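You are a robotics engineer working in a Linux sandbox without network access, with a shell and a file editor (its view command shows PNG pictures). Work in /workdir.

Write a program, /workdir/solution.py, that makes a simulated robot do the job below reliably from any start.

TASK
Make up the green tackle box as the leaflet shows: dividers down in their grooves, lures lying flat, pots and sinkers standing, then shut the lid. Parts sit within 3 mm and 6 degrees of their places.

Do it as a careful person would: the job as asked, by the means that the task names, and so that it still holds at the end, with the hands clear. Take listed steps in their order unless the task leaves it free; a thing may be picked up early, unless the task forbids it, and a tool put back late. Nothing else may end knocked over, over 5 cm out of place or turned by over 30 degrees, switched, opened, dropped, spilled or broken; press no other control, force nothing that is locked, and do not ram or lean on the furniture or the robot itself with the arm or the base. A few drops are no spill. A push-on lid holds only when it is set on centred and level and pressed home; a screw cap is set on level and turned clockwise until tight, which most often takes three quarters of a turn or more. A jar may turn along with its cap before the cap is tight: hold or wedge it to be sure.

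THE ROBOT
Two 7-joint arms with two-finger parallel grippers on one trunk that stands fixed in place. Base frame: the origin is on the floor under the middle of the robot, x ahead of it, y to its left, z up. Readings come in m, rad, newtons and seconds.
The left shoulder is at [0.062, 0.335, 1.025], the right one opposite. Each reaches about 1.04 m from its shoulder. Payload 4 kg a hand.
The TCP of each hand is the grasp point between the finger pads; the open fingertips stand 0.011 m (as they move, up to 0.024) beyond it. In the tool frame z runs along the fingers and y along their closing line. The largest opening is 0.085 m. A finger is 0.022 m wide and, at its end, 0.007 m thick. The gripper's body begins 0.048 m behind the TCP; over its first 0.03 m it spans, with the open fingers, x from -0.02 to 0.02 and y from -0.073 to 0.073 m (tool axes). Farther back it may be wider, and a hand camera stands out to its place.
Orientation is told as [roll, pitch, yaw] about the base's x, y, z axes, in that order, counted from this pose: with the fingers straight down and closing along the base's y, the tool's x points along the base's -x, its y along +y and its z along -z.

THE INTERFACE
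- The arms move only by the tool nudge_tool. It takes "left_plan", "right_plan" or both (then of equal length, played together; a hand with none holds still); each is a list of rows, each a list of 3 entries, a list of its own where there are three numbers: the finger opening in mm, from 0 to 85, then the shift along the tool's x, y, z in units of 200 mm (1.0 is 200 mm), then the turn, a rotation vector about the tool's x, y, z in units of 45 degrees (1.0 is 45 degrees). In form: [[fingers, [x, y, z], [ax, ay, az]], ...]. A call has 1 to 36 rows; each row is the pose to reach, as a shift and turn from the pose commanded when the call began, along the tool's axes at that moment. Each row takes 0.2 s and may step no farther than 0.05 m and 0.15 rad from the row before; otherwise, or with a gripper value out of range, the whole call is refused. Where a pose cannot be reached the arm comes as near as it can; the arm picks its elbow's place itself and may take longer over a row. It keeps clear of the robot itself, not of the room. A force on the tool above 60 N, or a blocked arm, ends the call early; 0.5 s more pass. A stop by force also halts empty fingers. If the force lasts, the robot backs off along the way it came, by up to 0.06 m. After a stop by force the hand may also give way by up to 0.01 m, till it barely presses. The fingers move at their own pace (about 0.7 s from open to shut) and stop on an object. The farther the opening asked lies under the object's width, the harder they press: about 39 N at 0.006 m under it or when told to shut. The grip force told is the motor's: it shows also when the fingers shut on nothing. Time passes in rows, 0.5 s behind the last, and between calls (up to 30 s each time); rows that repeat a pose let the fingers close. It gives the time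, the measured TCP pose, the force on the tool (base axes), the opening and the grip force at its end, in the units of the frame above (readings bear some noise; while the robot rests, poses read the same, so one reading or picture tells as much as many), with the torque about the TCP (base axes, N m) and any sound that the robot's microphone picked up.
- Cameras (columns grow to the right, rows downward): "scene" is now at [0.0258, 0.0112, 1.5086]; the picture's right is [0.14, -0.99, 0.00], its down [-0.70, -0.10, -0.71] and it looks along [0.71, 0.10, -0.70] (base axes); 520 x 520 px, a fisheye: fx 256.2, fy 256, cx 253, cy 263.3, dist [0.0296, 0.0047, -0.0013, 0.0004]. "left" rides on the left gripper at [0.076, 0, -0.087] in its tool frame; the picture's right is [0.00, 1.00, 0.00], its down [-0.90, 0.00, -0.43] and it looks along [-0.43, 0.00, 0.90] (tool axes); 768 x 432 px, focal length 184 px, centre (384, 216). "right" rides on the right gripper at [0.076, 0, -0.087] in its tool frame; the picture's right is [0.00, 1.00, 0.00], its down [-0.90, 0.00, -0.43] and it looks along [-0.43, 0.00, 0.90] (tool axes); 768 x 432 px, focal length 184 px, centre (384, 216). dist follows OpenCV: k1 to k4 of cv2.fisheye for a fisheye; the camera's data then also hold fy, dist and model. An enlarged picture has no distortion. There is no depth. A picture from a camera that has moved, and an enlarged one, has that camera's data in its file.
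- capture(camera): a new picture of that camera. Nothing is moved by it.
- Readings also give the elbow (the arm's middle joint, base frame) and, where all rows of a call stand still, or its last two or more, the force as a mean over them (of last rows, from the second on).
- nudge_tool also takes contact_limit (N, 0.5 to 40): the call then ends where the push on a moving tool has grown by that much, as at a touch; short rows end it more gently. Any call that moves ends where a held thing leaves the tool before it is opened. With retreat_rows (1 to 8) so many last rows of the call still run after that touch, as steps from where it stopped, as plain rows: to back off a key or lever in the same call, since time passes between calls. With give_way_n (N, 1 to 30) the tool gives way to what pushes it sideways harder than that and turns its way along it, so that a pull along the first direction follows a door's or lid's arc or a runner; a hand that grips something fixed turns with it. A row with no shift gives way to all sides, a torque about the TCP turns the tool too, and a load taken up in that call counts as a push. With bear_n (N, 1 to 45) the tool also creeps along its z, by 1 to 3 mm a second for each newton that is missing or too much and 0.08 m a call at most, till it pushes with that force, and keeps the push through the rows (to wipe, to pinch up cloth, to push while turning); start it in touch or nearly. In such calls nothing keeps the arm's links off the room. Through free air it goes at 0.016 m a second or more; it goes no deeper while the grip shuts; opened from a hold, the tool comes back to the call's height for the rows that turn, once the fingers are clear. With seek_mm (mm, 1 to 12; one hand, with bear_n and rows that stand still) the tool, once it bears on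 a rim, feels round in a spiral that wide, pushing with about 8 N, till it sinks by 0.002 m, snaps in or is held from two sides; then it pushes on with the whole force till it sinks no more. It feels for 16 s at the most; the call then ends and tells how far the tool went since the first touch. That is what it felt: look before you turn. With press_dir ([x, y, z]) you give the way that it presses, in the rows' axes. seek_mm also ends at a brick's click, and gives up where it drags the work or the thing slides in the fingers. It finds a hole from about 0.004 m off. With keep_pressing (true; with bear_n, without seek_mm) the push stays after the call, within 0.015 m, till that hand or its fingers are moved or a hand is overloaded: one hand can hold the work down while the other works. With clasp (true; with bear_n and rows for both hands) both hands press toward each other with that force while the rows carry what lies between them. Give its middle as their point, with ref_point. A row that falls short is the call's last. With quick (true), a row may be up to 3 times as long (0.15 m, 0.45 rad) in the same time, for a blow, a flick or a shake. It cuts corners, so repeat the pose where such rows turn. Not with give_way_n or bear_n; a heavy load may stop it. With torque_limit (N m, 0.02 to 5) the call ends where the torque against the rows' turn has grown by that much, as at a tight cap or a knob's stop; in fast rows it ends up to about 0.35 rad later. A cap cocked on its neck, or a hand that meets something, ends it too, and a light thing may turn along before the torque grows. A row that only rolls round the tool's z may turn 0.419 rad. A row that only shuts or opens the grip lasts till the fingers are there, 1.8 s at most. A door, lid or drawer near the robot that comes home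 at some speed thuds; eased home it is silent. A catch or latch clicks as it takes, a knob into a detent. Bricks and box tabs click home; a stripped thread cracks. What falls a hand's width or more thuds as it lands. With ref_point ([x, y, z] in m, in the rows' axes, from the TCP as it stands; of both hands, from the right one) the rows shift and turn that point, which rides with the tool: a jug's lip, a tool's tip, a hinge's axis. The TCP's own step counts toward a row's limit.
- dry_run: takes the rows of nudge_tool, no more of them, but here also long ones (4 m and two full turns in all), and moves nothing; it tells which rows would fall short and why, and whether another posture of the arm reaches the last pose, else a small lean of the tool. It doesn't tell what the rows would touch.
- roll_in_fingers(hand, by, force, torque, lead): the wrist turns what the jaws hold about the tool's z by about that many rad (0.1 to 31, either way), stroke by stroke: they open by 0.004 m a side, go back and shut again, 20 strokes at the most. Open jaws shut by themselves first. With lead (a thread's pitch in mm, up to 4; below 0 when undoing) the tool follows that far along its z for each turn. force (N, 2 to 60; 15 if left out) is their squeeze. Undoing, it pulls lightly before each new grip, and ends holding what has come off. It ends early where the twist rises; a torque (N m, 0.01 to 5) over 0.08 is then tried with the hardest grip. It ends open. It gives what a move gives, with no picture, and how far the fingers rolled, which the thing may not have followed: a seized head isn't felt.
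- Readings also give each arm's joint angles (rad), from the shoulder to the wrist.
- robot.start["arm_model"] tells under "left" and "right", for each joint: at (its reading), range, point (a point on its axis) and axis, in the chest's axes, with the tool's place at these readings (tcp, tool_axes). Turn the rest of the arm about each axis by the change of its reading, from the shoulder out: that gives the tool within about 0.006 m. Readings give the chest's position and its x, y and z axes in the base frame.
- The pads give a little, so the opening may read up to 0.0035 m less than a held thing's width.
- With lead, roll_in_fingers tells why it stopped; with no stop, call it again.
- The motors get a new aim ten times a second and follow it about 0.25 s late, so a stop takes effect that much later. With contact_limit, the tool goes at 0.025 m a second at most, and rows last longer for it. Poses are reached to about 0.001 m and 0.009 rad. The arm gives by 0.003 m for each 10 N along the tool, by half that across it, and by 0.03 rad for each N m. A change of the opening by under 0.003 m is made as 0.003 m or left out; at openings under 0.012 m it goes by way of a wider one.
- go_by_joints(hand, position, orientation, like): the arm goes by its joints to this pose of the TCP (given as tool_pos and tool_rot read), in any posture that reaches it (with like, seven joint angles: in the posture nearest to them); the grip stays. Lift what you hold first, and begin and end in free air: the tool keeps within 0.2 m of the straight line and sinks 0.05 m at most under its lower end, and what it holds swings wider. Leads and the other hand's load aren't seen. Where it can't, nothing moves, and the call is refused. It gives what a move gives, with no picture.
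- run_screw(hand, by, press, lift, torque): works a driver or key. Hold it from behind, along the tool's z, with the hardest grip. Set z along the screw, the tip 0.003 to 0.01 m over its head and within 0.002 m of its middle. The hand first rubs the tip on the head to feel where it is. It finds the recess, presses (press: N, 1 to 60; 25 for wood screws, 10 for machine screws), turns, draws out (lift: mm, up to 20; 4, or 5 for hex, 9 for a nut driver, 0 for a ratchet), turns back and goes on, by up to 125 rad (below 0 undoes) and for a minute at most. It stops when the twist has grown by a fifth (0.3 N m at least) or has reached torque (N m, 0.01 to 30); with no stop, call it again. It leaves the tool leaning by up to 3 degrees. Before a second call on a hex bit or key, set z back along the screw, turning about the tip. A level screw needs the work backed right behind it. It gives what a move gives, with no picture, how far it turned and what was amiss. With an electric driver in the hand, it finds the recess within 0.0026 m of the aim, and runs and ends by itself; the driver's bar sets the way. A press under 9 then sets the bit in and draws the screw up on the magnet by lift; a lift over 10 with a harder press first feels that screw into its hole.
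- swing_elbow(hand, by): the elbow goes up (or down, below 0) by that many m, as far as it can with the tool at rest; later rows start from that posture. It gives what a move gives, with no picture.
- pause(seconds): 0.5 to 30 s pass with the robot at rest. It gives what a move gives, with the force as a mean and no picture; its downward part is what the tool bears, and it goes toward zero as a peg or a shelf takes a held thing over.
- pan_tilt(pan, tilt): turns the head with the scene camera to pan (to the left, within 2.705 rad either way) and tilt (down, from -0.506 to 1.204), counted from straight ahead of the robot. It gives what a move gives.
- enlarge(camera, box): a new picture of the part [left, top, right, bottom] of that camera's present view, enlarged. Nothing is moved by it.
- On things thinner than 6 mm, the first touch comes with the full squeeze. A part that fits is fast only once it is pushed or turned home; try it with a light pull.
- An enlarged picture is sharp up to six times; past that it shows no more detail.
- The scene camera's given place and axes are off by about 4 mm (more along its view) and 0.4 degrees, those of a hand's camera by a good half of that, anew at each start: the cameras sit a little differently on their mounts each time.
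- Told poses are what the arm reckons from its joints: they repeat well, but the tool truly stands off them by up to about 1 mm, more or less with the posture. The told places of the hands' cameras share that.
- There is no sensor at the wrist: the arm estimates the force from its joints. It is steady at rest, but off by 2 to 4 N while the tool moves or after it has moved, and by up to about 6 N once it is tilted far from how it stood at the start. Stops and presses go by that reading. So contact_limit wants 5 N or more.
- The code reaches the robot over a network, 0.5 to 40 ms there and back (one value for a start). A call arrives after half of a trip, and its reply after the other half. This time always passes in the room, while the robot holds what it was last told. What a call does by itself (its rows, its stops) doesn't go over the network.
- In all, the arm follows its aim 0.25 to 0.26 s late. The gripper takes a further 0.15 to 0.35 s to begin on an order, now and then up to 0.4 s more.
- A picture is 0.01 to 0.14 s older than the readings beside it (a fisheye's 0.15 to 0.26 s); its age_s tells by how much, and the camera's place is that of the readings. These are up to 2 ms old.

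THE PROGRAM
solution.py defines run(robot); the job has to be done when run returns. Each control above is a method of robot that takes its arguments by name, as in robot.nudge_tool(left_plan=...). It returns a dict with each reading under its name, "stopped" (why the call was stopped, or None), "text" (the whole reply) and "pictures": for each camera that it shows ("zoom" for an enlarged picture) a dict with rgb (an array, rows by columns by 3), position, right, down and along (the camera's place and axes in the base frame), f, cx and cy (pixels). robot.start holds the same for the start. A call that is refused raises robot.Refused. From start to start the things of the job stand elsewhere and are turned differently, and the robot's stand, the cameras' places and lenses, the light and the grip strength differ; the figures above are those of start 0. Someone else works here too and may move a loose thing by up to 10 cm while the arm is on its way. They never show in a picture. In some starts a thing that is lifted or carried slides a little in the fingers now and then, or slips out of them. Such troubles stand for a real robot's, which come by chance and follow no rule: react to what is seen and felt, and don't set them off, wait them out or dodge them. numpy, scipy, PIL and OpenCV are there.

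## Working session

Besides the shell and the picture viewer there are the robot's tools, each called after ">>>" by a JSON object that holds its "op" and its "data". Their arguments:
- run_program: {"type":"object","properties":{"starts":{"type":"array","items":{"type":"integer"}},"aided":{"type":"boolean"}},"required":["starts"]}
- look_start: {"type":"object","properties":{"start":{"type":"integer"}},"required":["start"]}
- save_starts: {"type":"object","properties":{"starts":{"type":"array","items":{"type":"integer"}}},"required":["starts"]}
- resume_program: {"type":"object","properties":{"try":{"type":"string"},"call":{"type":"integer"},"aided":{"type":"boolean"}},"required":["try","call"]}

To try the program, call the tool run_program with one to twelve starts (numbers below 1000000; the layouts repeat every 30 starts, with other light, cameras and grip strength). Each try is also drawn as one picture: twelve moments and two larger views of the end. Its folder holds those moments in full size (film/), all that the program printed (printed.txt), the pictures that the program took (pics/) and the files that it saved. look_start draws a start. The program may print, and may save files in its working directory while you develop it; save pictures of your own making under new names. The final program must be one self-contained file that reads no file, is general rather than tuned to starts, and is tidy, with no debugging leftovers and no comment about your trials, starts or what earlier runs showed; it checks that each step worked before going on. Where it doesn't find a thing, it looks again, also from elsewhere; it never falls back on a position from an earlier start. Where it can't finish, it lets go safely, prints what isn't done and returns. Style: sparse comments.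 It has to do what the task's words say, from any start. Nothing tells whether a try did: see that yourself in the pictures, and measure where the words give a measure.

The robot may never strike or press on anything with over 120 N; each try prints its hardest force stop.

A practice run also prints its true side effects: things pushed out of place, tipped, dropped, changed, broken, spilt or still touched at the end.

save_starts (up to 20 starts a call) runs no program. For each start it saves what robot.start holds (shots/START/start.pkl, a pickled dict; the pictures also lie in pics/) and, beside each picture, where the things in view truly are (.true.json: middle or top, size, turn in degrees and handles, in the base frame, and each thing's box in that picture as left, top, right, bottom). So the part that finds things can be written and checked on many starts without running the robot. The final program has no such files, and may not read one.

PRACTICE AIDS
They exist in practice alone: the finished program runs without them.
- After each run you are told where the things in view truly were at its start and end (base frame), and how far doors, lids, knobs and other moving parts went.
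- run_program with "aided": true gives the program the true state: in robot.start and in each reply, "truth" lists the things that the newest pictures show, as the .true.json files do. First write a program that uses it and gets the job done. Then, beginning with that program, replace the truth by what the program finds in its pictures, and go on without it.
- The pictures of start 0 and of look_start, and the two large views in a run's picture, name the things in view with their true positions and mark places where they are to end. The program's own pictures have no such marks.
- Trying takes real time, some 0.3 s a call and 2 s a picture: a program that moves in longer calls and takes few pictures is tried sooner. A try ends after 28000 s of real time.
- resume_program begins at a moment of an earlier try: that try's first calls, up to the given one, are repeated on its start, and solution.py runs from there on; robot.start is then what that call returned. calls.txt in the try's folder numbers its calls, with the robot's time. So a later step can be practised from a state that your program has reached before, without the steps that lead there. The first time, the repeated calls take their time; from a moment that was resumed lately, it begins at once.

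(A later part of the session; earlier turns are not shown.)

```bash
cd /workdir; cat src/f_job*
```

```text
# ---------------------------------------------------------------- looking about

class Stuck(Exception):
    """The job can't be taken any further."""


class Scout:
    """Moves the hand that is at work about the table, and keeps the world up to date."""

    def __init__(self, robot):
        self.rig, self.world = Rig(robot), World()
        self.planner = Planner(self.rig, self.world)
        self.hand, self.held, self.exit = "left", None, None
        self.doubts, self.hints, self.faces, self.tries = [], [], {}, Counter()
        self.box_in_doubt, self.box_measured = False, False

    def tool(self):
        return self.rig.tool(self.hand)

    def load(self):
        return [placed(self.held.T, self.held.kind.body)] if self.held else []

    def travel(self, hand, goal, opening=None):
        if hand != self.hand:
            self.park()
            self.hand = hand
        if opening not in (None, self.rig.asked[hand]):
            if not self.planner.may_grip(hand, opening):
                self.park()
            self.rig.grip(hand, opening)
        if np.abs(goal - self.rig.joints(hand)).max() > 0.01:
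            try:
                for q in [goal] if self.world.box is None else self.planner.route(hand, goal, self.load()):
                    self.rig.swing(hand, q)
            except Blocked:
                self.planner.shunned[hand].append(goal)
                raise

    def park(self):
        self.travel(self.hand, np.append(PARKED[:6], np.clip(self.rig.joints(self.hand)[6], -1.6, 1.6)))

    def calibrate(self, hand):
        """Finds the mount of a hand's camera, against other backgrounds if the fingers don't stand out."""
        found, q = [], self.rig.joints(hand)
        self.rig.swing(hand, PARKED + [q[0], 0, q[0], 0, 0, 0, q[6]])  # the elbow rises in its own plane, off the wall
        for roll in (np.clip(q[6], -1.6, 1.6), 0, 1.6, -1.6):
            self.travel(hand, np.append(PARKED[:6], roll))
            found.append(self.rig.calibrate(hand))
            if found[-1][0] > 0.8:
                break
        quality, self.rig.mounts[hand] = max(found, key=lambda f: f[0])
        if quality < 0.55:
            raise Stuck(f"the {hand} camera doesn't show the fingers")

    def scan(self, camera):
        """A map of the table by the head's camera, or by that of a hand held high over it."""
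        tiles = [(np.array([x, y, TABLE]), half) for x, half in ((0.38, 64), (0.72, 56)) for y in (0.36, 0, -0.36)]
        if camera == "scene":
            return Scan([self.rig.overlook(place, half) for place, half in tiles])
        above = pose((0.42, 0.17 if camera == "left" else -0.17, 1.17), DOWN)
        self.travel(camera, self.rig.chains[camera].solve(above[None], 0.0)[0][0])
        scan = Scan([self.rig.look(camera, place + corners((-200, 200), (-210, 210), 0)) for place, _ in tiles])
        scan.cover(scan.views[0].blockers[:10], 3)
        return scan

    def survey(self):
        self.park()
        for camera in ("scene",) + HANDS:
            if self.take_stock(self.scan(camera)) and self.world.rack is not None:
                return
        if self.world.box is None:
            raise Trouble("the box is not in sight")

    def take_stock(self, scan):
        world = self.world
        if world.front is None:
            world.front, world.wall = scan.table_edges()
        scan.free &= (scan.points[..., 0] > world.front) & (scan.points[..., 1] < world.wall - 0.01)
        world.cards = world.cards or scan.cards()
        scan.free &= scan.points[..., 0] < world.back()
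        for card in world.cards:
            scan.cover(placed(card, CARD_BODY), 3)
        box, lid = scan.box(world.box)
        if box is None:
            return False
        if world.box is None:
            world.box, world.lid = box, lid
        if np.any(np.array(apart(box, world.box)) > [0.011, 2.5 * DEG]) or abs(lid - world.lid) > 15 * DEG:
            world.move_box(box)
            world.lid, self.box_in_doubt, self.box_measured = lid, bool(world.packed), False
        scan.cover(placed(box, BOX_OUTSIDE), 3)
        scan.cover(placed(lid_pose(box, lid), LID_OPAQUE), 2)
        rack = scan.rack()
        if rack is not None and (world.rack is None or np.linalg.norm((rack - world.rack)[:3, 3]) > 0.03):
            world.move_rack(None)
            world.rack = rack
            world.loose += [Thing(DIVIDER, rack @ slot) for slot in RACK_SLOTS if world.missing()[DIVIDER] == len(RACK_SLOTS)]
        if world.rack is not None:
            scan.cover(placed(world.rack, block((-98, 98), (-28, 28), (0, 36))), 3)
        world.loose = [thing for thing in world.loose if thing.sure or world.racked(thing)]
        for thing in world.loose:
            scan.cover(placed(thing.T, thing.kind.body), 9)
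        for kind in KINDS:
            world.loose += scan.things(kind, world.missing()[kind], self.doubts)
        return True

    def see(self, thing, reach, spin):
        """Measures a loose thing with the hand's camera; forgets it if it isn't there."""
        world, view = self.world, self.rig.look(self.hand, thing.around(reach + 6 * MM))
        T, thing.quality = refit(thing, [view], reach, spin, [world.screens(thing)])
        if thing.quality < (0.3 if thing.kind.form == "lure" or not thing.upright else 0.4):
            world.loose.remove(thing)
            self.doubts.append(thing)
            self.suspect(thing.place)
            raise Trouble(f"the {thing.kind.name} isn't where it was")
        for other in world.loose if not thing.sure and not world.racked(thing) else ():
            if not other.sure and not world.racked(other) and other is not thing and apart(other.T, T)[0] < 0.1:
                other.T = shifted(other.T, (T - thing.T)[:3, 3])
        thing.T, thing.sure = T, True
        return view

    def see_roll(self, lure, reach, spin):
        """How far a lure is rolled off its flat. Where its eye doesn't show, that is far."""
        view = self.see(lure, reach, spin)
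        roll = find_roll(lure, view)
        roll = -28 * DEG if roll is None else np.clip(roll, -28 * DEG, 28 * DEG)
        lure.rolled = not -8 * DEG < roll < 9 * DEG
        return roll

    def see_box(self, reach, views=None):
        world = self.world
        views = views or [self.rig.look(self.hand, apply(world.box, corners((-130, 130), (-68, 68), RIM)))]
        T, quality = fit(world.box, [(view, BOX_SHAPE) for view in views],
                         shifts(reach, X, Y) + shifts(2 * MM, Z) + turns(6 * reach, Z),
                         [placed(self.tool(), blocks) for blocks in self.load()])
        if quality < 0.35 or abs(T[2, 3] - TABLE) > 5 * MM:
            raise Trouble("the box isn't where it was")
        moved, self.box_measured = self.box_measured and apart(T, world.box)[0] > 6 * MM, True
        world.move_box(T)
        if moved:
            self.box_in_doubt = bool(world.packed)
            raise Trouble("the box has moved")

    def see_rack(self):
        world = self.world
        view = self.rig.look(self.hand, apply(world.rack, corners((-120, 120), (-45, 45), 16)))
        dividers = [(apply(inverse(world.rack) @ thing.T, cloud), cue)
                    for thing in filter(world.racked, world.loose) for cloud, cue in DIVIDER.shape[:1]]
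        T, quality = fit(world.rack, [(view, RACK_SHAPE + dividers)], shifts(18 * MM, X, Y) + turns(5 * DEG, Z))
        world.move_rack(T if quality > 0.3 else None)
        if world.rack is None:
            raise Trouble("the rack isn't where it was")

    def see_lid(self, angles):
        world = self.world
        view = self.rig.look(self.hand, np.vstack([apply(lid_pose(world.box, angle), corners((-130, 130), (-135, 0), 0))
                                                   for angle in angles]))
        angle, quality = find_lid(world.box, [view], angles)
        if quality > 0.25:
            world.lid = angle

    def suspect(self, place):
        """Notes a place where something may have come to lie."""
        self.hints.append(np.append(place[:2], TABLE + 0.01))
        self.box_in_doubt |= self.world.off_box(place) < 0.08

    def look_round(self, place, region, distance=0.1):
        """Pictures of a region from four sides."""
        hand, postures = self.planner.lookout(place, distance)
        views = []
        for q in postures[::-1] if hand and self.rig.joints(hand)[6] > 0 else postures:
            self.travel(hand, q, 85)
            views.append(self.rig.look(hand, region))
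        return views

    def puzzling(self, thing):
        """Whether it takes a close look to tell which way up a thing is."""
        return not thing.upright or thing.kind in self.faces or thing.kind is DIVIDER and not self.world.racked(thing)

    def pick_out(self, views, place):
        """Adds what is missing, as far as the pictures show it; what isn't in a seat gets a closer look."""
        world = self.world

        def credible(thing):
            return sum(other.kind is thing.kind and np.linalg.norm(other.place - thing.place) < 4 * MM for other in self.doubts) < 3

        while found := [thing for kind in world.missing()
                        for thing in list(filter(credible, locate(kind, views, place, 0.17, world)))[:1]]:
            thing = max(found, key=lambda thing: thing.quality)
            if thing.quality < 0.7 or self.puzzling(thing):
                thing = self.examine(thing, views)
            if thing:
                world.loose.append(thing)

    def examine(self, thing, views):
        """The thing as it lies by close pictures from all round, or None if it isn't there."""
        close = self.look_round(thing.place, thing.around(0.02), 0.07)
        if not close:
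            return thing
        views = (views[-4:] if self.world.veiled(thing.place) else []) + [self.rig.look(self.hand, thing.around(0.13))]
        for again in locate(thing.kind, close + views, thing.place, 0.024, self.world):
            if again.kind is DIVIDER:
                again.T = righted(again, close, [self.world.screens()])
            if again.kind in self.faces:
                patterns = [speckles(again, view, self.world.screens()) for view in close]
                again.flipped = max(itertools.starmap(likeness, itertools.product(self.faces[again.kind], patterns))) < 0.36
            return again
        self.doubts += [thing] * 3

    def confirm(self, thing):
        """Takes a close look at a thing that the survey didn't show well."""
        self.world.loose.remove(thing)
        thing = self.examine(thing, [])
        if thing is None:
            return self.survey()
        thing.sure = True
        self.world.loose.append(thing)

    def search(self, place):
        views = self.look_round(place, place + corners((-120, 120), (-120, 120), 0))
        if views:
            self.pick_out(views, place)
        for thing in self.world.strays():
            self.book(thing)

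    def inspect(self):
        """Checks every part in the box, and finds what has strayed into it."""
        world = self.world
        middle = apply(world.box, 0.02 * Z)
        views = self.look_round(middle, apply(world.box, corners((-150, 150), (-90, 90), (0, RIM))))
        if not views:
            raise Stuck("the box is out of reach")
        self.see_box(14 * MM, views)
        world.loose = [thing for thing in world.loose if thing not in world.strays()]
        for slot in list(world.packed):
            part = world.unpack(slot)
            screens = [world.screens(part)]
            T, part.quality = refit(part, views, 5 * MM, 6 * DEG, screens, 4 * MM * (part.kind is DIVIDER))
            if part.quality > (0.4 if part.kind.form == "lure" else 0.58):
                part.T = part.T if part.kind.form == "lure" and np.all(np.array(apart(T, part.T)) < [3 * MM, 4 * DEG]) else T
            elif share_in_view(part, views, screens) > 0.3:
                world.loose.remove(part)
                self.hints.append(part.place)
        self.pick_out(views, middle)
        for thing in world.strays():
            self.book(thing)
        self.box_in_doubt = False

    def book(self, thing):
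        """Counts a thing as packed if it sits in a seat; after many tries a near miss has to do."""
        slot, seat = self.world.seating(thing)
        off, askew = apart(seat, thing.T)
        slack = np.interp(self.tries["pack", slot], [2, 5, 9], [2.2, 3, 6]) + (thing.kind is DIVIDER)
        if off < slack * MM and askew < 2 * slack * DEG and not (thing.rolled or thing.flipped):
            self.world.pack(thing, slot)


# ---------------------------------------------------------------- handling things

class Handler(Scout):
    """Takes things and puts them down, rolls lures flat, draws the box and shuts it."""

    def __init__(self, robot):
        super().__init__(robot)
        self.hold, self.grasp, self.drawn = None, None, np.zeros(3)

    def enter(self, stance):
        self.travel(stance.hand, stance.q, None if self.held else stance.opening)
        self.exit = self.tool()[:3, 3], unit(stance.lift)

    def leave(self):
        if self.exit:
            (place, way), self.exit = self.exit, None
            left = (place - self.tool()[:3, 3]) @ way
            for length, stride in ((min(left, 0.025), 0.008), (left - 0.025, 0.02)):
                if length > MM:
                    self.rig.nudge(self.hand, length * way, stride)

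    def pinch(self, T, stance):
        """Goes in from close by and shuts the fingers on what is at T."""
        rig, hand, hold = self.rig, self.hand, stance.hold
        rig.settle(hand, shifted(T @ hold.tool, 0.3 * stance.lift), 0.6 * MM)
        rig.approach(hand, T @ hold.tool, 0.008)
        rig.settle(hand, T @ hold.tool, 0.5 * MM)
        asked = max(0, hold.width - hold.squeeze)
        if not asked + 0.5 + hold.squeeze / 8 < rig.grip(hand, asked) < hold.width + 4:
            rig.grip(hand, stance.opening)
            raise Trouble("the fingers didn't get the hold they were after")

    def take(self, thing, stance):
        """Lifts a thing, unless the close look calls for another plan."""
        thing.T = stance.T
        self.enter(stance)
        if self.world.racked(thing):
            self.see_rack()
        views = [self.see(thing, (8 if thing.sure or self.world.racked(thing) else 22) * MM, 15 * DEG)]
        if not self.planner.fits(thing, stance):
            return self.count("look", thing.kind, 12)
        self.rig.approach(self.hand, shifted(thing.T @ stance.hold.tool, 0.35 * stance.lift))
        views.append(self.see(thing, 3 * MM, 3 * DEG))
        if thing.kind.form == "lure" and thing.kind not in self.faces:
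            self.faces[thing.kind] = [speckles(thing, view, self.world.screens(thing)) for view in views]
        thing.sure = False
        self.pinch(thing.T, stance)
        self.world.loose.remove(thing)
        self.held, self.hold = Thing(thing.kind, inverse(self.tool()) @ thing.T), stance.hold
        self.grasp, self.held.flipped = self.rig.width(self.hand), thing.flipped
< truncated lines 310-398 >
...ght = self.rig, lure.kind.height
        stance = self.planner.touch(lure.T, fingertips((10, 0, height / MM), (180, 150, 210)), 0, lure)
        if stance is None:
            lure.rolled = False
            return False
        hand = stance.hand

        def tips(above):
            return shifted(lure.T @ stance.hold.tool, above * Z)

        self.enter(stance)
        self.see(lure, 14 * MM, 15 * DEG)
        for stroke in range(7):
            rig.approach(hand, tips(14 * MM))
            roll = self.see_roll(lure, 5 * MM, 4 * DEG)
            if not lure.rolled or stroke == 6:
                break
            rig.settle(hand, tips(8 * MM), 0.6 * MM)
            rig.slide(hand, tips(-5 * MM), 0.003, touch=5)
            rig.nudge(hand, -0.8 * MM * Z)
            gone = 0
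            for _ in range(3):
                way = np.clip(gone + (roll + DEG) * height, -9 * MM, 9 * MM) - gone
                rig.nudge(hand, way * lure.T[:3, 1], 2 * MM)
                lure.T, gone = shifted(lure.T, way / 2 * lure.T[:3, 1]), gone + way
                roll = self.see_roll(lure, 5 * MM, 4 * DEG)
                if abs(roll + DEG) < 1.2 * DEG or abs(gone) > 8.9 * MM:
                    break
            rig.nudge(hand, 4 * MM * Z, MM)
        lure.rolled = False
        self.leave()
        return stroke > 0

    def coax(self, thing, stance, way):
        """Draws a thing along under the shut fingertips, then finds it again."""
        rig, hand, before = self.rig, stance.hand, thing.place
        self.enter(stance)
        if self.world.off_box(before) < 0:
            self.see_box(14 * MM)
        self.see(thing, 5 * MM, 8 * DEG)
        tips = shifted(stance.T @ stance.hold.tool, thing.place - before)
        self.world.loose.remove(thing)
        self.suspect(thing.place + way / 2)
        rig.settle(hand, shifted(tips, 0.025 * Z), 0.6 * MM)
        if rig.slide(hand, shifted(tips, -8 * MM * Z), 4 * MM, touch=5):
            rig.nudge(hand, way, 3 * MM, touch=12)
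        rig.nudge(hand, 5 * MM * Z, 2 * MM)
        self.leave()

    def draw_box(self, by):
        stance = self.planner.touch(self.world.box, wall_holds(), 8)
        if stance is None:
            raise Stuck("the box is out of reach")
        self.enter(stance)
        self.see_box(14 * MM)
        self.rig.approach(self.hand, shifted(self.world.box @ stance.hold.tool, 0.35 * stance.lift))
        self.see_box(2 * MM)
        self.pinch(self.world.box, stance)
        try:
            self.rig.approach(self.hand, shifted(self.tool(), by), 4 * MM)
        finally:
            self.rig.grip(self.hand, stance.opening)
        self.world.move_box(shifted(self.world.box, by))
        self.drawn, self.box_measured = self.drawn + by, False
        self.leave()
        self.survey()

    def lower_lid(self, hand, q, style):
        rig, world = self.rig, self.world
        self.travel(hand, q, LID_OPENING)
        self.see_box(14 * MM)
        self.see_lid([world.lid])
        path = lid_path(world.box, world.lid, *style)
        self.exit = self.tool()[:3, 3], Z
        rig.approach(hand, shifted(path[0], 0.03 * Z))
        rig.approach(hand, path[0], 0.008)
        rig.follow(hand, path[1:])
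        rig.nudge(hand, -0.012 * world.box[:3, 1], 2 * MM)
        self.exit = self.tool()[:3, 3] + 0.08 * Z, Z
        self.leave()
        self.see_lid([3 * DEG, world.lid])

    def latch(self):
        """Presses the lid's edge down until it stays there; tells whether it does."""
        stance = self.planner.touch(self.world.box, fingertips((0, -55, 54), range(0, 360, 90)), 0)
        if stance is None:
            raise Stuck("the lid's catch is out of reach")
        self.enter(stance)

        def press(force):
            T = self.world.box @ stance.hold.tool
            self.rig.approach(self.hand, shifted(T, -6 * MM * Z))
            if not self.rig.slide(self.hand, shifted(T, -0.04 * Z), 4 * MM, touch=force):
                raise Trouble("the lid isn't where it was")
            return 54 + (self.tool() - T)[2, 3] / MM

        for force in (14, 22, 31, 40):
            press(force)
            if "click" in self.rig.now["text"] or press(5) < 38.5:
                break
        shut = press(5) < 39
        self.leave()
        return shut


# ---------------------------------------------------------------- the job

LEEWAY = 0.046


class Job(Handler):
    """Chooses each next step from what is known of the table."""

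    def __init__(self, robot):
        super().__init__(robot)
        self.order = list(range(len(LEAFLET)))
        self.places, self.prepared, self.checked, self.shut = [], False, False, False

    def run(self):
        for hand in HANDS:
            self.calibrate(hand)
        upset = True
        while not self.shut:
            try:
                if upset:
                    self.regroup()
                upset = False
                self.step()
            except Trouble as trouble:
                print(f"Looking again: {trouble}")
                self.count("get on", None, 40)
                upset = True

    def regroup(self):
        if self.held:
            self.rig.grip(self.hand, self.rig.asked[self.hand])
            if not self.holding():
                self.held = None
                self.suspect(self.tool()[:3, 3])
                self.hold.price += 2 * (self.tries["slip", self.hold] > 0)
                self.tries["slip", self.hold] += 1
        self.checked = False
        self.leave()
        self.survey()

    def step(self):
        world = self.world
        rolled = [thing for thing in world.loose if thing.rolled]
        flipped = [thing for thing in world.loose if thing.flipped and thing.tilt < 15 * DEG and thing not in world.strays()]
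        vague = [thing for thing in world.loose if not (thing.sure or world.racked(thing))
                 and (thing.quality < 0.6 or self.puzzling(thing))]
        if not world.missing() and not vague:
            self.hints, self.places = [], []
        if self.held:
            self.set_down()
        elif world.lid < 20 * DEG:
            self.finish()
        elif self.box_in_doubt:
            self.inspect()
        elif vague:
            self.count("make things out", None, 40)
            self.confirm(vague[0])
        elif flipped:
            self.turn_over(flipped[0])
        elif rolled:
            self.count("flatten", rolled[0].kind, 10)
            self.flatten(rolled[0])
            self.book(rolled[0])
        elif world.strays() and not self.hints:
            self.clear(max(world.strays(), key=lambda thing: thing.place[2]))
        elif world.missing():
            self.hunt()
        elif not self.prepared:
            self.prepare()
        elif world.due():
            self.pack()
        elif np.linalg.norm(self.drawn) > LEEWAY:
            self.draw_box(-self.drawn)
        elif not self.checked:
            self.check()
        else:
            self.count("shut the lid", None, 5)
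            way = self.planner.lid_way()
            self.lower_lid(*way) if way else self.make_room(Planner.lid_way, -X)

    def prepare(self):
        """While the box is empty, draws it a little, if that frees what lies under its lid or brings it into reach."""
        world = self.world
        covered = [thing for thing in world.loose if world.off_box(thing.place) < 0.17 and not self.planner.gets(thing)]
        self.prepared = True
        toward = unit((world.box[:3, 3] - covered[0].place) * [1, 1, 0]) if covered else -X
        if covered or not self.planner.reaches_all():
            with contextlib.suppress(Stuck):
                self.make_room(lambda planner: all(map(planner.gets, covered)) and planner.reaches_all(), toward, LEEWAY)

    def open_slots(self):
        """The slots that may be filled now."""
        stage = next((stage for stage in STAGES if set(stage) - set(self.world.packed)), ())
        return [slot for slot in self.order if slot in stage and slot not in self.world.packed]

    def fill(self, move, slot):
        self.count("pack", slot, 10)
        self.checked = False
        self.carry(move)

    def pack(self):
        world, planner, slots = self.world, self.planner, self.open_slots()
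        reached = list(filter(planner.reaches, slots))
        if not reached:
            return self.make_room(lambda planner: planner.reaches(slots[0]), -X)
        for slot in reached:
            things = [thing for thing in world.loose if thing.kind is LEAFLET[slot][0]]
            if move := cheapest(planner.pack(thing, slot) for thing in things):
                return self.fill(move, slot)
            if self.tries["relay", slot] < 6 and (move := next(filter(None, map(planner.relay, things)), None)):
                self.tries["relay", slot] += 1
                return self.carry(move)
            self.order.append(self.order.pop(self.order.index(slot)))
        self.fetch(things[0])

    def make_room(self, helps, toward, most=0.15):
        """Draws the box to a place where the next step can be done."""
        self.count("make room", None, 6)
        for T in self.planner.box_places(toward, most):
            if helps(self.planner.supposing(box=T)):
                return self.draw_box((T - self.world.box)[:3, 3])
        raise Stuck("the next step is out of reach")

    def clear(self, stray):
        """Moves a stray to its seat or out of the box; what keeps the fingers from it comes out first."""
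        world, planner = self.world, self.planner
        slot, seat = world.seating(stray)
        off, askew = apart(seat, stray.T)
        near = stray.fit and stray.kind is not DIVIDER and off < 0.024 and askew < 40 * DEG and not hidden(
            apply(seat, stray.kind.middle), stray.place[None], world.parts(stray))[0]
        self.checked = False
        if near and stray.kind.form == "lure" and stray.rolled is None:
            self.flatten(stray)
            return self.book(stray)
        stance = near and self.tries["pack", slot] < 6 and planner.shove(stray, seat)
        if stance:
            self.count("pack", slot, 10)
            return self.shove(stray, stance)
        move = (near or slot in self.open_slots()) and planner.pack(stray, slot)
        if move:
            return self.fill(move, slot)
        self.count("clear the box", None, 40)
        self.box_in_doubt = True
        move = next(filter(None, map(planner.relay, [stray] + [thing for thing in world.strays() if thing is not stray])), None)
        if move:
            return self.carry(move)
        by = (seat - stray.T)[:3, 3] * [1, 1, 0] if near else world.to_open(stray)
        stroke = np.linalg.norm(by) > 2 * MM and self.tries["coax", stray.kind] % 6 < 5 and planner.stroke(stray, by)
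        self.tries["coax", stray.kind] += 1
        if stroke:
            return self.coax(stray, *stroke)
        row = np.sign(apply(inverse(world.box), stray.place)[1])
        for slot in sorted(world.packed, key=lambda slot: np.linalg.norm(world.part(slot).place - stray.place) + (LEAFLET[slot][1] != row)):
            part = world.unpack(slot)
            move = planner.relay(part) if np.linalg.norm(part.place - stray.place) < 0.08 else None
            if move:
                return self.carry(move)
            self.book(part)
        if not self.tries["coax", stray.kind] % 6 == 0:
            raise Stuck(f"the {stray.kind.name} can't be got out of the box")

    def turn_over(self, lure):
        """A lure on its edge is rolled flat and looked at again; one on its wrong side is turned over."""
        self.tries["turn over", lure.kind] += 1
        if self.tries["turn over", lure.kind] > 12:
            lure.flipped = False
        elif lure.rolled is None:
            lure.sure = not self.flatten(lure)
        elif move := self.planner.overturn(lure):
            self.carry(move)
        else:
            self.fetch(lure)

    def fetch(self, thing):
        """Gets a thing that can't be taken as it should be into the open: by hand, or by drawing the box away."""
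        planner = self.planner
        self.count("get at a part", thing.kind, 16)
        if move := planner.relay(thing):
            return self.carry(move)
        for way in planner.ways_out(thing) if not self.world.racked(thing) and self.tries["get at a part", thing.kind] % 4 else ():
            if stance := thing.upright and thing.kind is not DIVIDER and planner.shove(thing, shifted(thing.T, way)):
                return self.shove(thing, stance, way)
            if stroke := planner.stroke(thing, way):
                return self.coax(thing, *stroke)
        self.make_room(lambda planner: planner.relay(thing), unit(self.world.box[:3, 3] - thing.place))

    def hunt(self):
        """Looks for what is missing: where it was lost, in and behind the box, in the rack, then all over."""
        world = self.world
        if self.hints:
            self.places.insert(0, self.hints.pop())
        if not self.places:
            self.count("find everything", None, 3)
            self.box_in_doubt, self.doubts = True, []
            self.places = [*([world.rack[:3, 3]] if world.rack is not None and world.missing()[DIVIDER] else []),
                           *apply(world.box, corners((-70, 70), 170, 10)),
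                           *grid(np.arange(world.front + 0.09, 0.8, 0.19), np.arange(world.wall - 0.1, -0.65, -0.2), [TABLE + 0.01])]
        else:
            self.search(self.places.pop(0))

    def check(self):
        """The last look into the box, with a close one at each lure."""
        self.count("check", None, 12)
        self.inspect()
        self.checked = not self.world.due()
        for slot in [slot for slot in self.world.packed if LEAFLET[slot][0].form == "lure"] * self.checked:
            lure = self.world.unpack(slot)
            if self.flatten(lure) and self.tries["check", None] < 5:
                self.checked = False
            self.see_box(3 * MM)
            self.book(lure)

    def finish(self):
        for thing in self.world.strays():
            self.book(thing)
        if self.world.due():
            raise Stuck("the lid has fallen shut")
        self.count("latch the lid", None, 3)
        self.shut = self.latch()

    def withdraw(self):
        """Lets go of whatever is held, low over the table, and takes the hands away."""
        for action in (self.leave, lambda: self.held and self.set_down(), self.leave, self.park):
            try:
                action()
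            except (Trouble, Stuck) as trouble:
                print(f"While withdrawing: {trouble}")


def run(robot):
    job = Job(robot)
    try:
        job.run()
    except (Stuck, Trouble) as reason:
        left = [LEAFLET[slot][0].name for slot in job.world.due()] + ["shutting the lid"]
        print(f"Stopped: {reason}. Not done: {', '.join(left)}.")
    job.withdraw()
    if job.shut:
        print("The tackle box is made up and shut.")
```

```bash
cd /workdir; sed -n 305,402p src/f_job.py
```

```text
        thing.sure = False
        self.pinch(thing.T, stance)
        self.world.loose.remove(thing)
        self.held, self.hold = Thing(thing.kind, inverse(self.tool()) @ thing.T), stance.hold
        self.grasp, self.held.flipped = self.rig.width(self.hand), thing.flipped
        self.leave()

    def count(self, what, which, most):
        self.tries[what, which] += 1
        if self.tries[what, which] > most:
            raise Stuck(f"too many tries to {what}")

    def holding(self):
        return self.held is not None and self.rig.width(self.hand) > self.rig.asked[self.hand] + 0.5 + self.hold.squeeze / 8

    def put(self, stance):
        rig, world, hand, held = self.rig, self.world, self.hand, self.held
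        boxed, local = world.off_box(stance.T[:3, 3]) < 0, inverse(world.box) @ stance.T
        drop = boxed * stance.hold.drop

        def goal(above):
            return shifted(world.box @ local if boxed else stance.T, above * Z) @ inverse(held.T)

        self.enter(stance)
        if boxed:
            self.see_box(14 * MM)
            rig.approach(hand, goal(0.037 - drop))
            self.see_box(2 * MM)
            if abs(rig.width(hand) - self.grasp) > 0.9:
                raise Trouble(f"the {held.kind.name} has shifted in the fingers")
        rig.settle(hand, goal(0.035 - drop if boxed else 0.016))
        touched = rig.slide(hand, goal(-0.5 * MM if boxed else -3 * MM), 0.008, touch=7)
        short = self.tool()[2, 3] - goal(0)[2, 3]
        if touched and boxed and short > (5 if held.kind is SINKER else 20) * MM:
            self.box_in_doubt = True
            raise Trouble(f"something is in the {held.kind.name}'s way")
        self.box_in_doubt |= boxed and short > 2 * MM
        if not self.holding():
            raise Trouble(f"the {held.kind.name} has slipped")
        thing = Thing(held.kind, goal(-drop) @ held.T, sure=not held.flipped)
        self.held = None
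        world.loose.append(thing)
        rig.grip(hand, stance.opening)
        self.leave()
        if thing.sure:
            self.verify(thing)

    def carry(self, move):
        self.take(move.thing, move.pick)
        if self.held:
            self.put(move.put)

    def shove(self, thing, stance, way=None):
        """Pinches a thing and slides it along a way on the table or, with none given, to its seat."""
        rig, hand, thing.T = self.rig, stance.hand, stance.T
        self.enter(stance)
        self.see_box(14 * MM) if way is None else self.see(thing, 8 * MM, 15 * DEG)
        rig.approach(hand, shifted(thing.T @ stance.hold.tool, 0.35 * stance.lift))
        if way is None:
            self.see_box(2 * MM)
        self.see(thing, 4 * MM, 6 * DEG)
        if self.planner.fits(thing, stance):
            self.pinch(thing.T, stance)
            thing.T = self.world.seating(thing)[1] if way is None else shifted(thing.T, way)
            try:
                rig.approach(hand, thing.T @ stance.hold.tool, 3 * MM)
                rig.settle(hand, thing.T @ stance.hold.tool, 0.5 * MM)
            finally:
                rig.grip(hand, stance.opening)
        self.leave()
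        self.verify(thing)

    def verify(self, thing):
        """Measures a thing that has just been let go."""
        boxed = self.world.off_box(thing.place) < 0
        if boxed:
            self.see_box(3 * MM)
        (self.see_roll if thing.kind.form == "lure" else self.see)(thing, (6 if boxed else 12) * MM, 12 * DEG)
        self.box_in_doubt |= boxed and thing.kind.round and thing.quality < 0.6
        self.book(thing)

    def set_down(self):
        """Puts the held thing on the table, where it can be taken anew."""
        here, fixed = copy.copy(self.held), self.world.obstacles()
        here.T = self.tool() @ here.T
        for targets in self.planner.rests(here):
            stance = self.planner.puts(here.kind, self.hold, targets, fixed).get(self.hand)
            if stance:
                return self.put(stance)
        raise Stuck(f"no room to put the {here.kind.name} down")

    def flatten(self, lure):
        """Rolls a lure onto its flat under the shut fingertips, if need be; tells whether it was."""
        rig, height = self.rig, lure.kind.height
        stance = self.planner.touch(lure.T, fingertips((10, 0, height / MM), (180, 150, 210)), 0, lure)
        if stance is None:
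            lure.rolled = False
            return False
```

```bash
cd /workdir; sed -n 1,300p src/e_plan.py
```

```text
# ---------------------------------------------------------------- planning

LID_OPENING = 24


class World:
    """What stands where. Packed parts are kept by their place in the leaflet, in the box's frame."""

    def __init__(self):
        self.front = self.wall = self.box = self.lid = self.rack = None
        self.cards, self.loose, self.packed = [], [], {}

    def floors(self):
        table = block((self.front / MM, self.back() / MM), (-1200, self.wall / MM), (TABLE / MM - 40, TABLE / MM))
        return np.vstack([table, placed(self.box, BOX_BODY[0])])

    def back(self):
        return max([self.front + 0.63] + [card[0, 3] + 0.17 for card in self.cards])

    def room(self):
        wall, back = self.wall / MM, self.back() / MM
        return np.vstack([block((-500, 1500), (wall, wall + 300), (0, 2500), 8),
                          block((back, back + 300), (-1500, 1500), (0, 2500), 12),
                          block((-150, 147), (-600, 600), (0, 900), 8), block((-60, 70), (-60, 60), (0, 1600), 20)]
                         + [placed(card, CARD_BODY) for card in self.cards])

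    def part(self, slot):
        return Thing(LEAFLET[slot][0], self.box @ self.packed[slot], sure=True)

    def things(self, without=None):
        return [thing for thing in self.loose + [self.part(slot) for slot in self.packed]
                if without is None or thing.kind is not without.kind or apart(thing.T, without.T)[0] > MM]

    def rack_body(self):
        return RACK_BODY[:0] if self.rack is None else placed(self.rack, RACK_BODY)

    def parts(self, without=None):
        return np.vstack([placed(self.box, BOX_BODY[1:]), self.rack_body()]
                         + [placed(thing.T, thing.kind.body) for thing in self.things(without)])

    def obstacles(self, without=None):
        return np.vstack([self.room(), self.parts(without), placed(lid_pose(self.box, self.lid), LID_BODY)])

    def blocks(self):
        return np.vstack([self.floors(), self.obstacles()])

    def screens(self, without=None):
        """The blocks that can't be seen through."""
        return np.vstack([self.parts(without), placed(lid_pose(self.box, self.lid), LID_OPAQUE)])

    def off_box(self, place):
        """How far outside the box's outline a place lies."""
        return (np.abs(apply(inverse(self.box), place))[..., :2] - [0.123, 0.0605]).max(-1)

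    def veiled(self, place):
        """Whether a place lies under the open lid."""
        x, y, _ = apply(inverse(self.box), place)
        return abs(x) < 0.14 and 0.06 < y < 0.15

    def over_rack(self, place):
        return self.rack is not None and (np.abs(apply(inverse(self.rack), place)[:2]) < [0.1, 0.02]).all()

    def racked(self, thing):
        return thing.kind is DIVIDER and thing.upright and self.over_rack(thing.place)

    def floor_under(self, place):
        return self.seat(0)[2, 3] if self.off_box(place) < 0 else TABLE + 6 * MM * self.over_rack(place)

    def move_rack(self, T):
        """Where the rack isn't known any more, nor are the dividers in it."""
        for thing in list(filter(self.racked, self.loose)):
            if T is None:
                self.loose.remove(thing)
            else:
                thing.T = T @ inverse(self.rack) @ thing.T
        self.rack = T

    def move_box(self, T):
        for thing in self.loose:
            if self.off_box(thing.place) < 0:
                thing.T = T @ inverse(self.box) @ thing.T
        self.box = T

    def seat(self, slot):
        _, row, number = LEAFLET[slot]
        return self.box @ pose(np.array([groove(number), row * ROW, FLOOR]) * MM)

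    def missing(self):
        return Counter(kind for kind, _, _ in LEAFLET) - Counter(thing.kind for thing in self.things())

    def due(self):
        return [slot for slot in range(len(LEAFLET)) if slot not in self.packed]

    def strays(self):
        return [thing for thing in self.loose if self.off_box(thing.place) < 3 * MM]

    def seating(self, thing):
        """The nearest free slot for a thing, and the pose in that seat which is most like its own."""
        slot = min((slot for slot in self.due() if LEAFLET[slot][0] is thing.kind),
                   key=lambda slot: apart(self.seat(slot), thing.T)[0])
        if thing.kind.round and thing.upright:
            return slot, pose(self.seat(slot)[:3, 3], thing.T[:3, :3])
        return slot, min(spun(self.seat(slot), 180), key=lambda T: apart(T, thing.T)[1])

    def to_open(self, thing):
        """The way from a thing in the box to the middle line of its row, clear of what stands across that."""
        x, y, _ = apply(inverse(self.box), thing.place)
        spot, along = apply(self.box, [x, np.sign(y) * ROW * MM, 12 * MM]), self.box[:3, 0]
        ahead, back = 0.1 * depths(spot, 0.1 * np.array([along, -along]), self.parts(thing))
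        wanted = min(0.048, (ahead + back) / 2)
        return (spot - thing.place) * [1, 1, 0] + along * (max(0, wanted - back) - max(0, wanted - ahead))

    def pack(self, thing, slot):
        """A divider's groove tells its place better than a picture does."""
        self.loose.remove(thing)
        self.packed[slot] = inverse(self.box) @ (self.seat(slot) if thing.kind is DIVIDER else thing.T)

    def unpack(self, slot):
        self.loose.append(self.part(slot))
        del self.packed[slot]
        return self.loose[-1]

    def releases(self, slot):
        """The poses in which a part may be let go at its seat."""
        return spun(self.seat(slot), 5 if LEAFLET[slot][0].form == "pot" else 180)


class Hold:
    """A way to hold a part: a point of it lies at pad (across, up from the tip); all in mm.

    The fingers are asked for squeeze less than the width. In the box they let go at drop over the seat.
    """

    def __init__(self, point, rot, width, pad=(0, 0), price=0.0, squeeze=5.5, drop=0.0):
        self.width, self.price, self.squeeze, self.drop = width, price, squeeze, drop * MM
        self.tool = pose((np.array(point) - rot @ [pad[0], 0, tip_depth(width) - pad[1]]) * MM, rot)


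def pitched(pitch, heading=0, roll=0):
    return turn(Z * heading * DEG) @ turn(X * roll * DEG) @ turn(Y * pitch * DEG) @ DOWN


PITCHES = (0, 12, -12, 25, -25, 40, -40)


def corner(pitch):
    """The place on a pitched pad's end that is to meet a part: the lower, the more it is pitched."""
    return -11 * np.clip(pitch / 45, -1, 1), 0


@functools.cache
def packing_holds(kind):
    """The holds that leave the fingers room at the part's seat."""
    if kind is DIVIDER:
        return [Hold((0, 0, 29.5), pitched(pitch, 90), 2.5, (0, bite - abs(pitch) / 15), price)
                for pitch in PITCHES for bite, price in ((13, 0), (6, 3))]
    if kind is SINKER:
        return [Hold((0, 0, z), pitched(45, 0, roll), 16.3, corner(45), price + abs(roll) / 2, drop=19.8 - z)
                for z, price in ((5, 0), (7, 2)) for roll in (0, 2, -2)]
    if kind.round:
        return [Hold((0, 0, z - abs(pitch) / 30), pitched(pitch), 28, corner(pitch), price)
                for pitch in PITCHES for z, price in ((19, 0), (22.5, 4))]
    return [Hold((12 * (kind is not CRANK), 0, 4.5), pitched(pitch, heading), kind.width, corner(pitch))
            for pitch in PITCHES for heading in (0, 180)]


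@functools.cache
def all_holds(kind):
    """Every sound pinch on a part, from all sides and with any part of the pads."""
    across, ends, faces = np.eye(3), turn(X * 90 * DEG), turn(Z * 90 * DEG)
    if kind is DIVIDER:
        pinches = [((0, y, z), faces, 2.5, abs(y) / 30) for y in (0, -18, 18) for z in (8, 21.5)]
        pinches += [((0, 0, z), across, 55, 0.5) for z in (5.5, 14.75, 24)]
        pinches += [((0, y, 14.75), ends, 29.5, 0.5 + abs(y) / 30) for y in (0, -15, 15)]
    elif kind is SINKER:
        pinches = [((0, 0, 7), across, 16, 0), ((0, 0, 13), across, 14.5, 1), ((0, 0, 11), ends, 22, 2)]
    elif kind.round:
        pinches = [((0, 0, z), across, 27.5, price) for z, price in ((13, 0), (22, 0.3), (24, 2), (4, 1.5))]
        pinches += [((x, 0, 13), ends, 26, 0.5 - x / 5) for x in (0, -9)]
    else:
        pinches = [((x, 0, kind.height / 2 / MM), turn(Z * yaw * DEG) @ turn(X * roll * DEG), kind.width,
                    abs(yaw) / 12 + abs(roll) / 10 + abs(x - 10) / 10)
                   for x in (10, 0) for yaw in (0, 25, -25) for roll in (0, 15, -15)]
    pads = [((0, 9), 0), ((0, 5), 0.2), ((0, 2), 0.8)] + [
        ((side * x, up), price) for x, up, price in ((7, 4, 0.6), (3.5, 1.5, 1), (9.5, 1.5, 1.5)) for side in (1, -1)]
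    return [Hold(point, frame @ turn(Y * angle * DEG) @ DOWN @ turn(Z * flip), width, pad, price + extra,
                 1.7 if kind is SINKER and width < 16 else 5.5)  # a hard squeeze pushes a taper out of the fingers
            for point, frame, width, price in pinches for angle in range(0, 360, 15) for flip in (0, np.pi)
            for pad, extra in pads[:2 if width < 3 else None]]


def sliding_holds(kind):
    """Pinches that needn't bear a part's weight: at its top, or on a lure anywhere along it or at its ends."""
    if kind is SINKER:
        return [Hold((0, 0, 19.8), pitched(pitch), 10.5, corner(pitch), 0, 2.5) for pitch in (45, -45)]
    if kind.round:
        return [Hold((0, 0, z), pitched(pitch), 28, corner(pitch), price) for pitch in PITCHES for z, price in ((22, 0), (23.8, 2))]
    points = skin(kind, 600)[0] / MM
    pinches = [(x, 0, 2 * points[np.abs(points[:, 0] - x) < 11, 1].max(), abs(x - 8) / 12)
               for x in np.arange(points[:, 0].min() + 4, points[:, 0].max(), 4)] + [(0, 90, np.ptp(points[:, 0]) - 1, 4)]
    return [Hold((x, 0, 5.5), pitched(pitch, heading + half), width, corner(pitch), price)
            for x, heading, width, price in pinches for pitch in (0, 20, -20) for half in (0, 180)]


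def fingertips(point, headings):
    """Shut fingers, set down on a point; the first heading is the best."""
    return [Hold(point, pitched(pitch, heading), 0, (-11 * np.sign(pitch), 0), 2.0 * (heading != headings[0]))
            for pitch in PITCHES for heading in headings]


def wall_holds():
    return [Hold((groove(number), -57.5, RIM), pitched(pitch, heading), 7, (0, 7))
            for number in (1.5, 3.5, 4.5, 6.5, 8.5) for pitch in (0, 25, -25) for heading in (0, 180)]


def lid_path(box, opened, along, flip, pitch, lean):
    """Tool poses that straddle the lid's edge: the far finger tips it over, the near one lets it down."""
    path = []
    for angle in [*np.linspace(opened / DEG + 4, 84, 9), *np.linspace(68, 15 - 0.36 * lean, 13)]:
        leaning = turn(X * np.interp(angle, [20, 70], [lean, 0]) * DEG)
        rot = leaning @ turn(Y * pitch * DEG) @ turn(Z * flip * DEG) @ DOWN
        edge = apply(lid_pose(pose(), angle * DEG), np.array([along, 1 - LID_LENGTH, 1]) * MM)
        aside = leaning @ Y * (-10.5 if angle > 75 else 10.5)
        path.append(pose(edge + (aside - rot[:, 2] * (tip_depth(LID_OPENING) - np.interp(angle, [10, 60], [7, 12]))) * MM, rot))
    return box @ np.array(path)


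# How a hand meets a part at pose T: with that opening, from the posture q, which lies at lift above it.
Stance = namedtuple("Stance", "price hand hold T opening lift q")
Move = namedtuple("Move", "price thing pick put")


def cheapest(options):
    return min(filter(None, options), key=lambda option: option.price, default=None)


def lean_price(tools):
    lean = np.arccos(np.clip(-tools[..., 2, 2], -1, 1)) / DEG
    return np.where(lean < 62, (lean / 42) ** 2, np.inf)


class Planner:
    SWIVELS = np.array([0, 0.35, -0.35, 0.7, -0.7, 1.1, -1.1])

    def __init__(self, rig, world):
        self.rig, self.world = rig, world
        self.shunned = {hand: [] for hand in HANDS}

    def supposing(self, **changes):
        """A planner for a world that differs from this one."""
        other = copy.copy(self)
        other.world = copy.copy(self.world)
        vars(other.world).update(changes)
        return other

    def other_arm(self, hand, parked=False):
        other = HANDS[hand == "left"]
        T, links = self.rig.chains[other].links(PARKED if parked else self.rig.joints(other))
        return np.vstack([links[0], placed(T[0], block((-70, 70), (-70, 70), (-240, 25), 25))])

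    def postures(self, hand, paths, fixed):
        """For each path of tool poses, the price and the first posture of the arm's best way along it."""
        chain, count = self.rig.chains[hand], len(self.SWIVELS)
        swivel, q, first = np.tile(self.SWIVELS, len(paths)), None, None
        price, fixed = 0.4 * np.abs(swivel), np.vstack([fixed, self.world.floors(), self.other_arm(hand, parked=True)])
        for T in np.repeat(paths, count, axis=0).transpose(1, 0, 2, 3):
            before = q
            q, sound = chain.solve(T, swivel, q)
            first = q if first is None else first
            gap = clearance(chain.links(q)[1], fixed)
            sound &= (gap > 0) & (np.abs(q[:, 6]) < 2.85) & (np.abs(q[:, 5]) > 0.25) & (q[:, 3] > 0.3)
            if before is not None:
                sound &= np.abs(q - before).max(1) < 1
            for posture in self.shunned[hand]:
                sound &= np.abs(q - posture).max(1) > 0.25
            strain = 6 * np.maximum(0, 0.75 - q[:, 3]) + 2 * np.maximum(0, 0.6 - np.abs(q[:, 5])) + 0.05 * q[:, 6] ** 2
            price += np.where(sound, strain + 60 * (0.03 - gap), np.inf) / paths.shape[1]
        best = price.reshape(-1, count).argmin(1) + count * np.arange(len(paths))
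        return price[best], first[best]

    def stances(self, hold, poses, margins, fixed, body=None, slanted=False):
        """Each hand's best stance at one of the poses, the fingers open by one of the margins (mm)."""
        poses = poses[np.isfinite(lean_price(poses @ hold.tool))]
        shut = placed(poses @ hold.tool, gripper(hold.width))
        room = clearance(shut, self.world.floors()) if len(poses) else np.zeros(0)
        if (room > -MM).any():
            poses, room = (a[(room > -MM) & (clearance(shut, fixed) > 0.2 * MM)] for a in (poses, room))
        if not (room > -MM).any():
            return {}
        tools = poses @ hold.tool
        lifts, price = np.tile(0.07 * Z, (len(poses), 1)), lean_price(tools) + np.maximum(0, 1 - room / MM)
        if slanted:
            lifts, price = np.vstack([lifts, -0.11 * tools[:, :3, 2]]), np.append(price, price + 1)
            poses, tools = np.tile(poses, (2, 1, 1)), np.tile(tools, (2, 1, 1))
        paths = np.repeat(tools[:, None], 6, axis=1)
        paths[..., :3, 3] += lifts[:, None] * np.array([1, 0.7, 0.45, 0.25, 0.1, 0])[:, None]
        gaps = np.array([clearance(placed(paths, gripper(min(85, hold.width + margin))).reshape(len(paths), -1, 16), fixed)
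                         for margin in margins])
```

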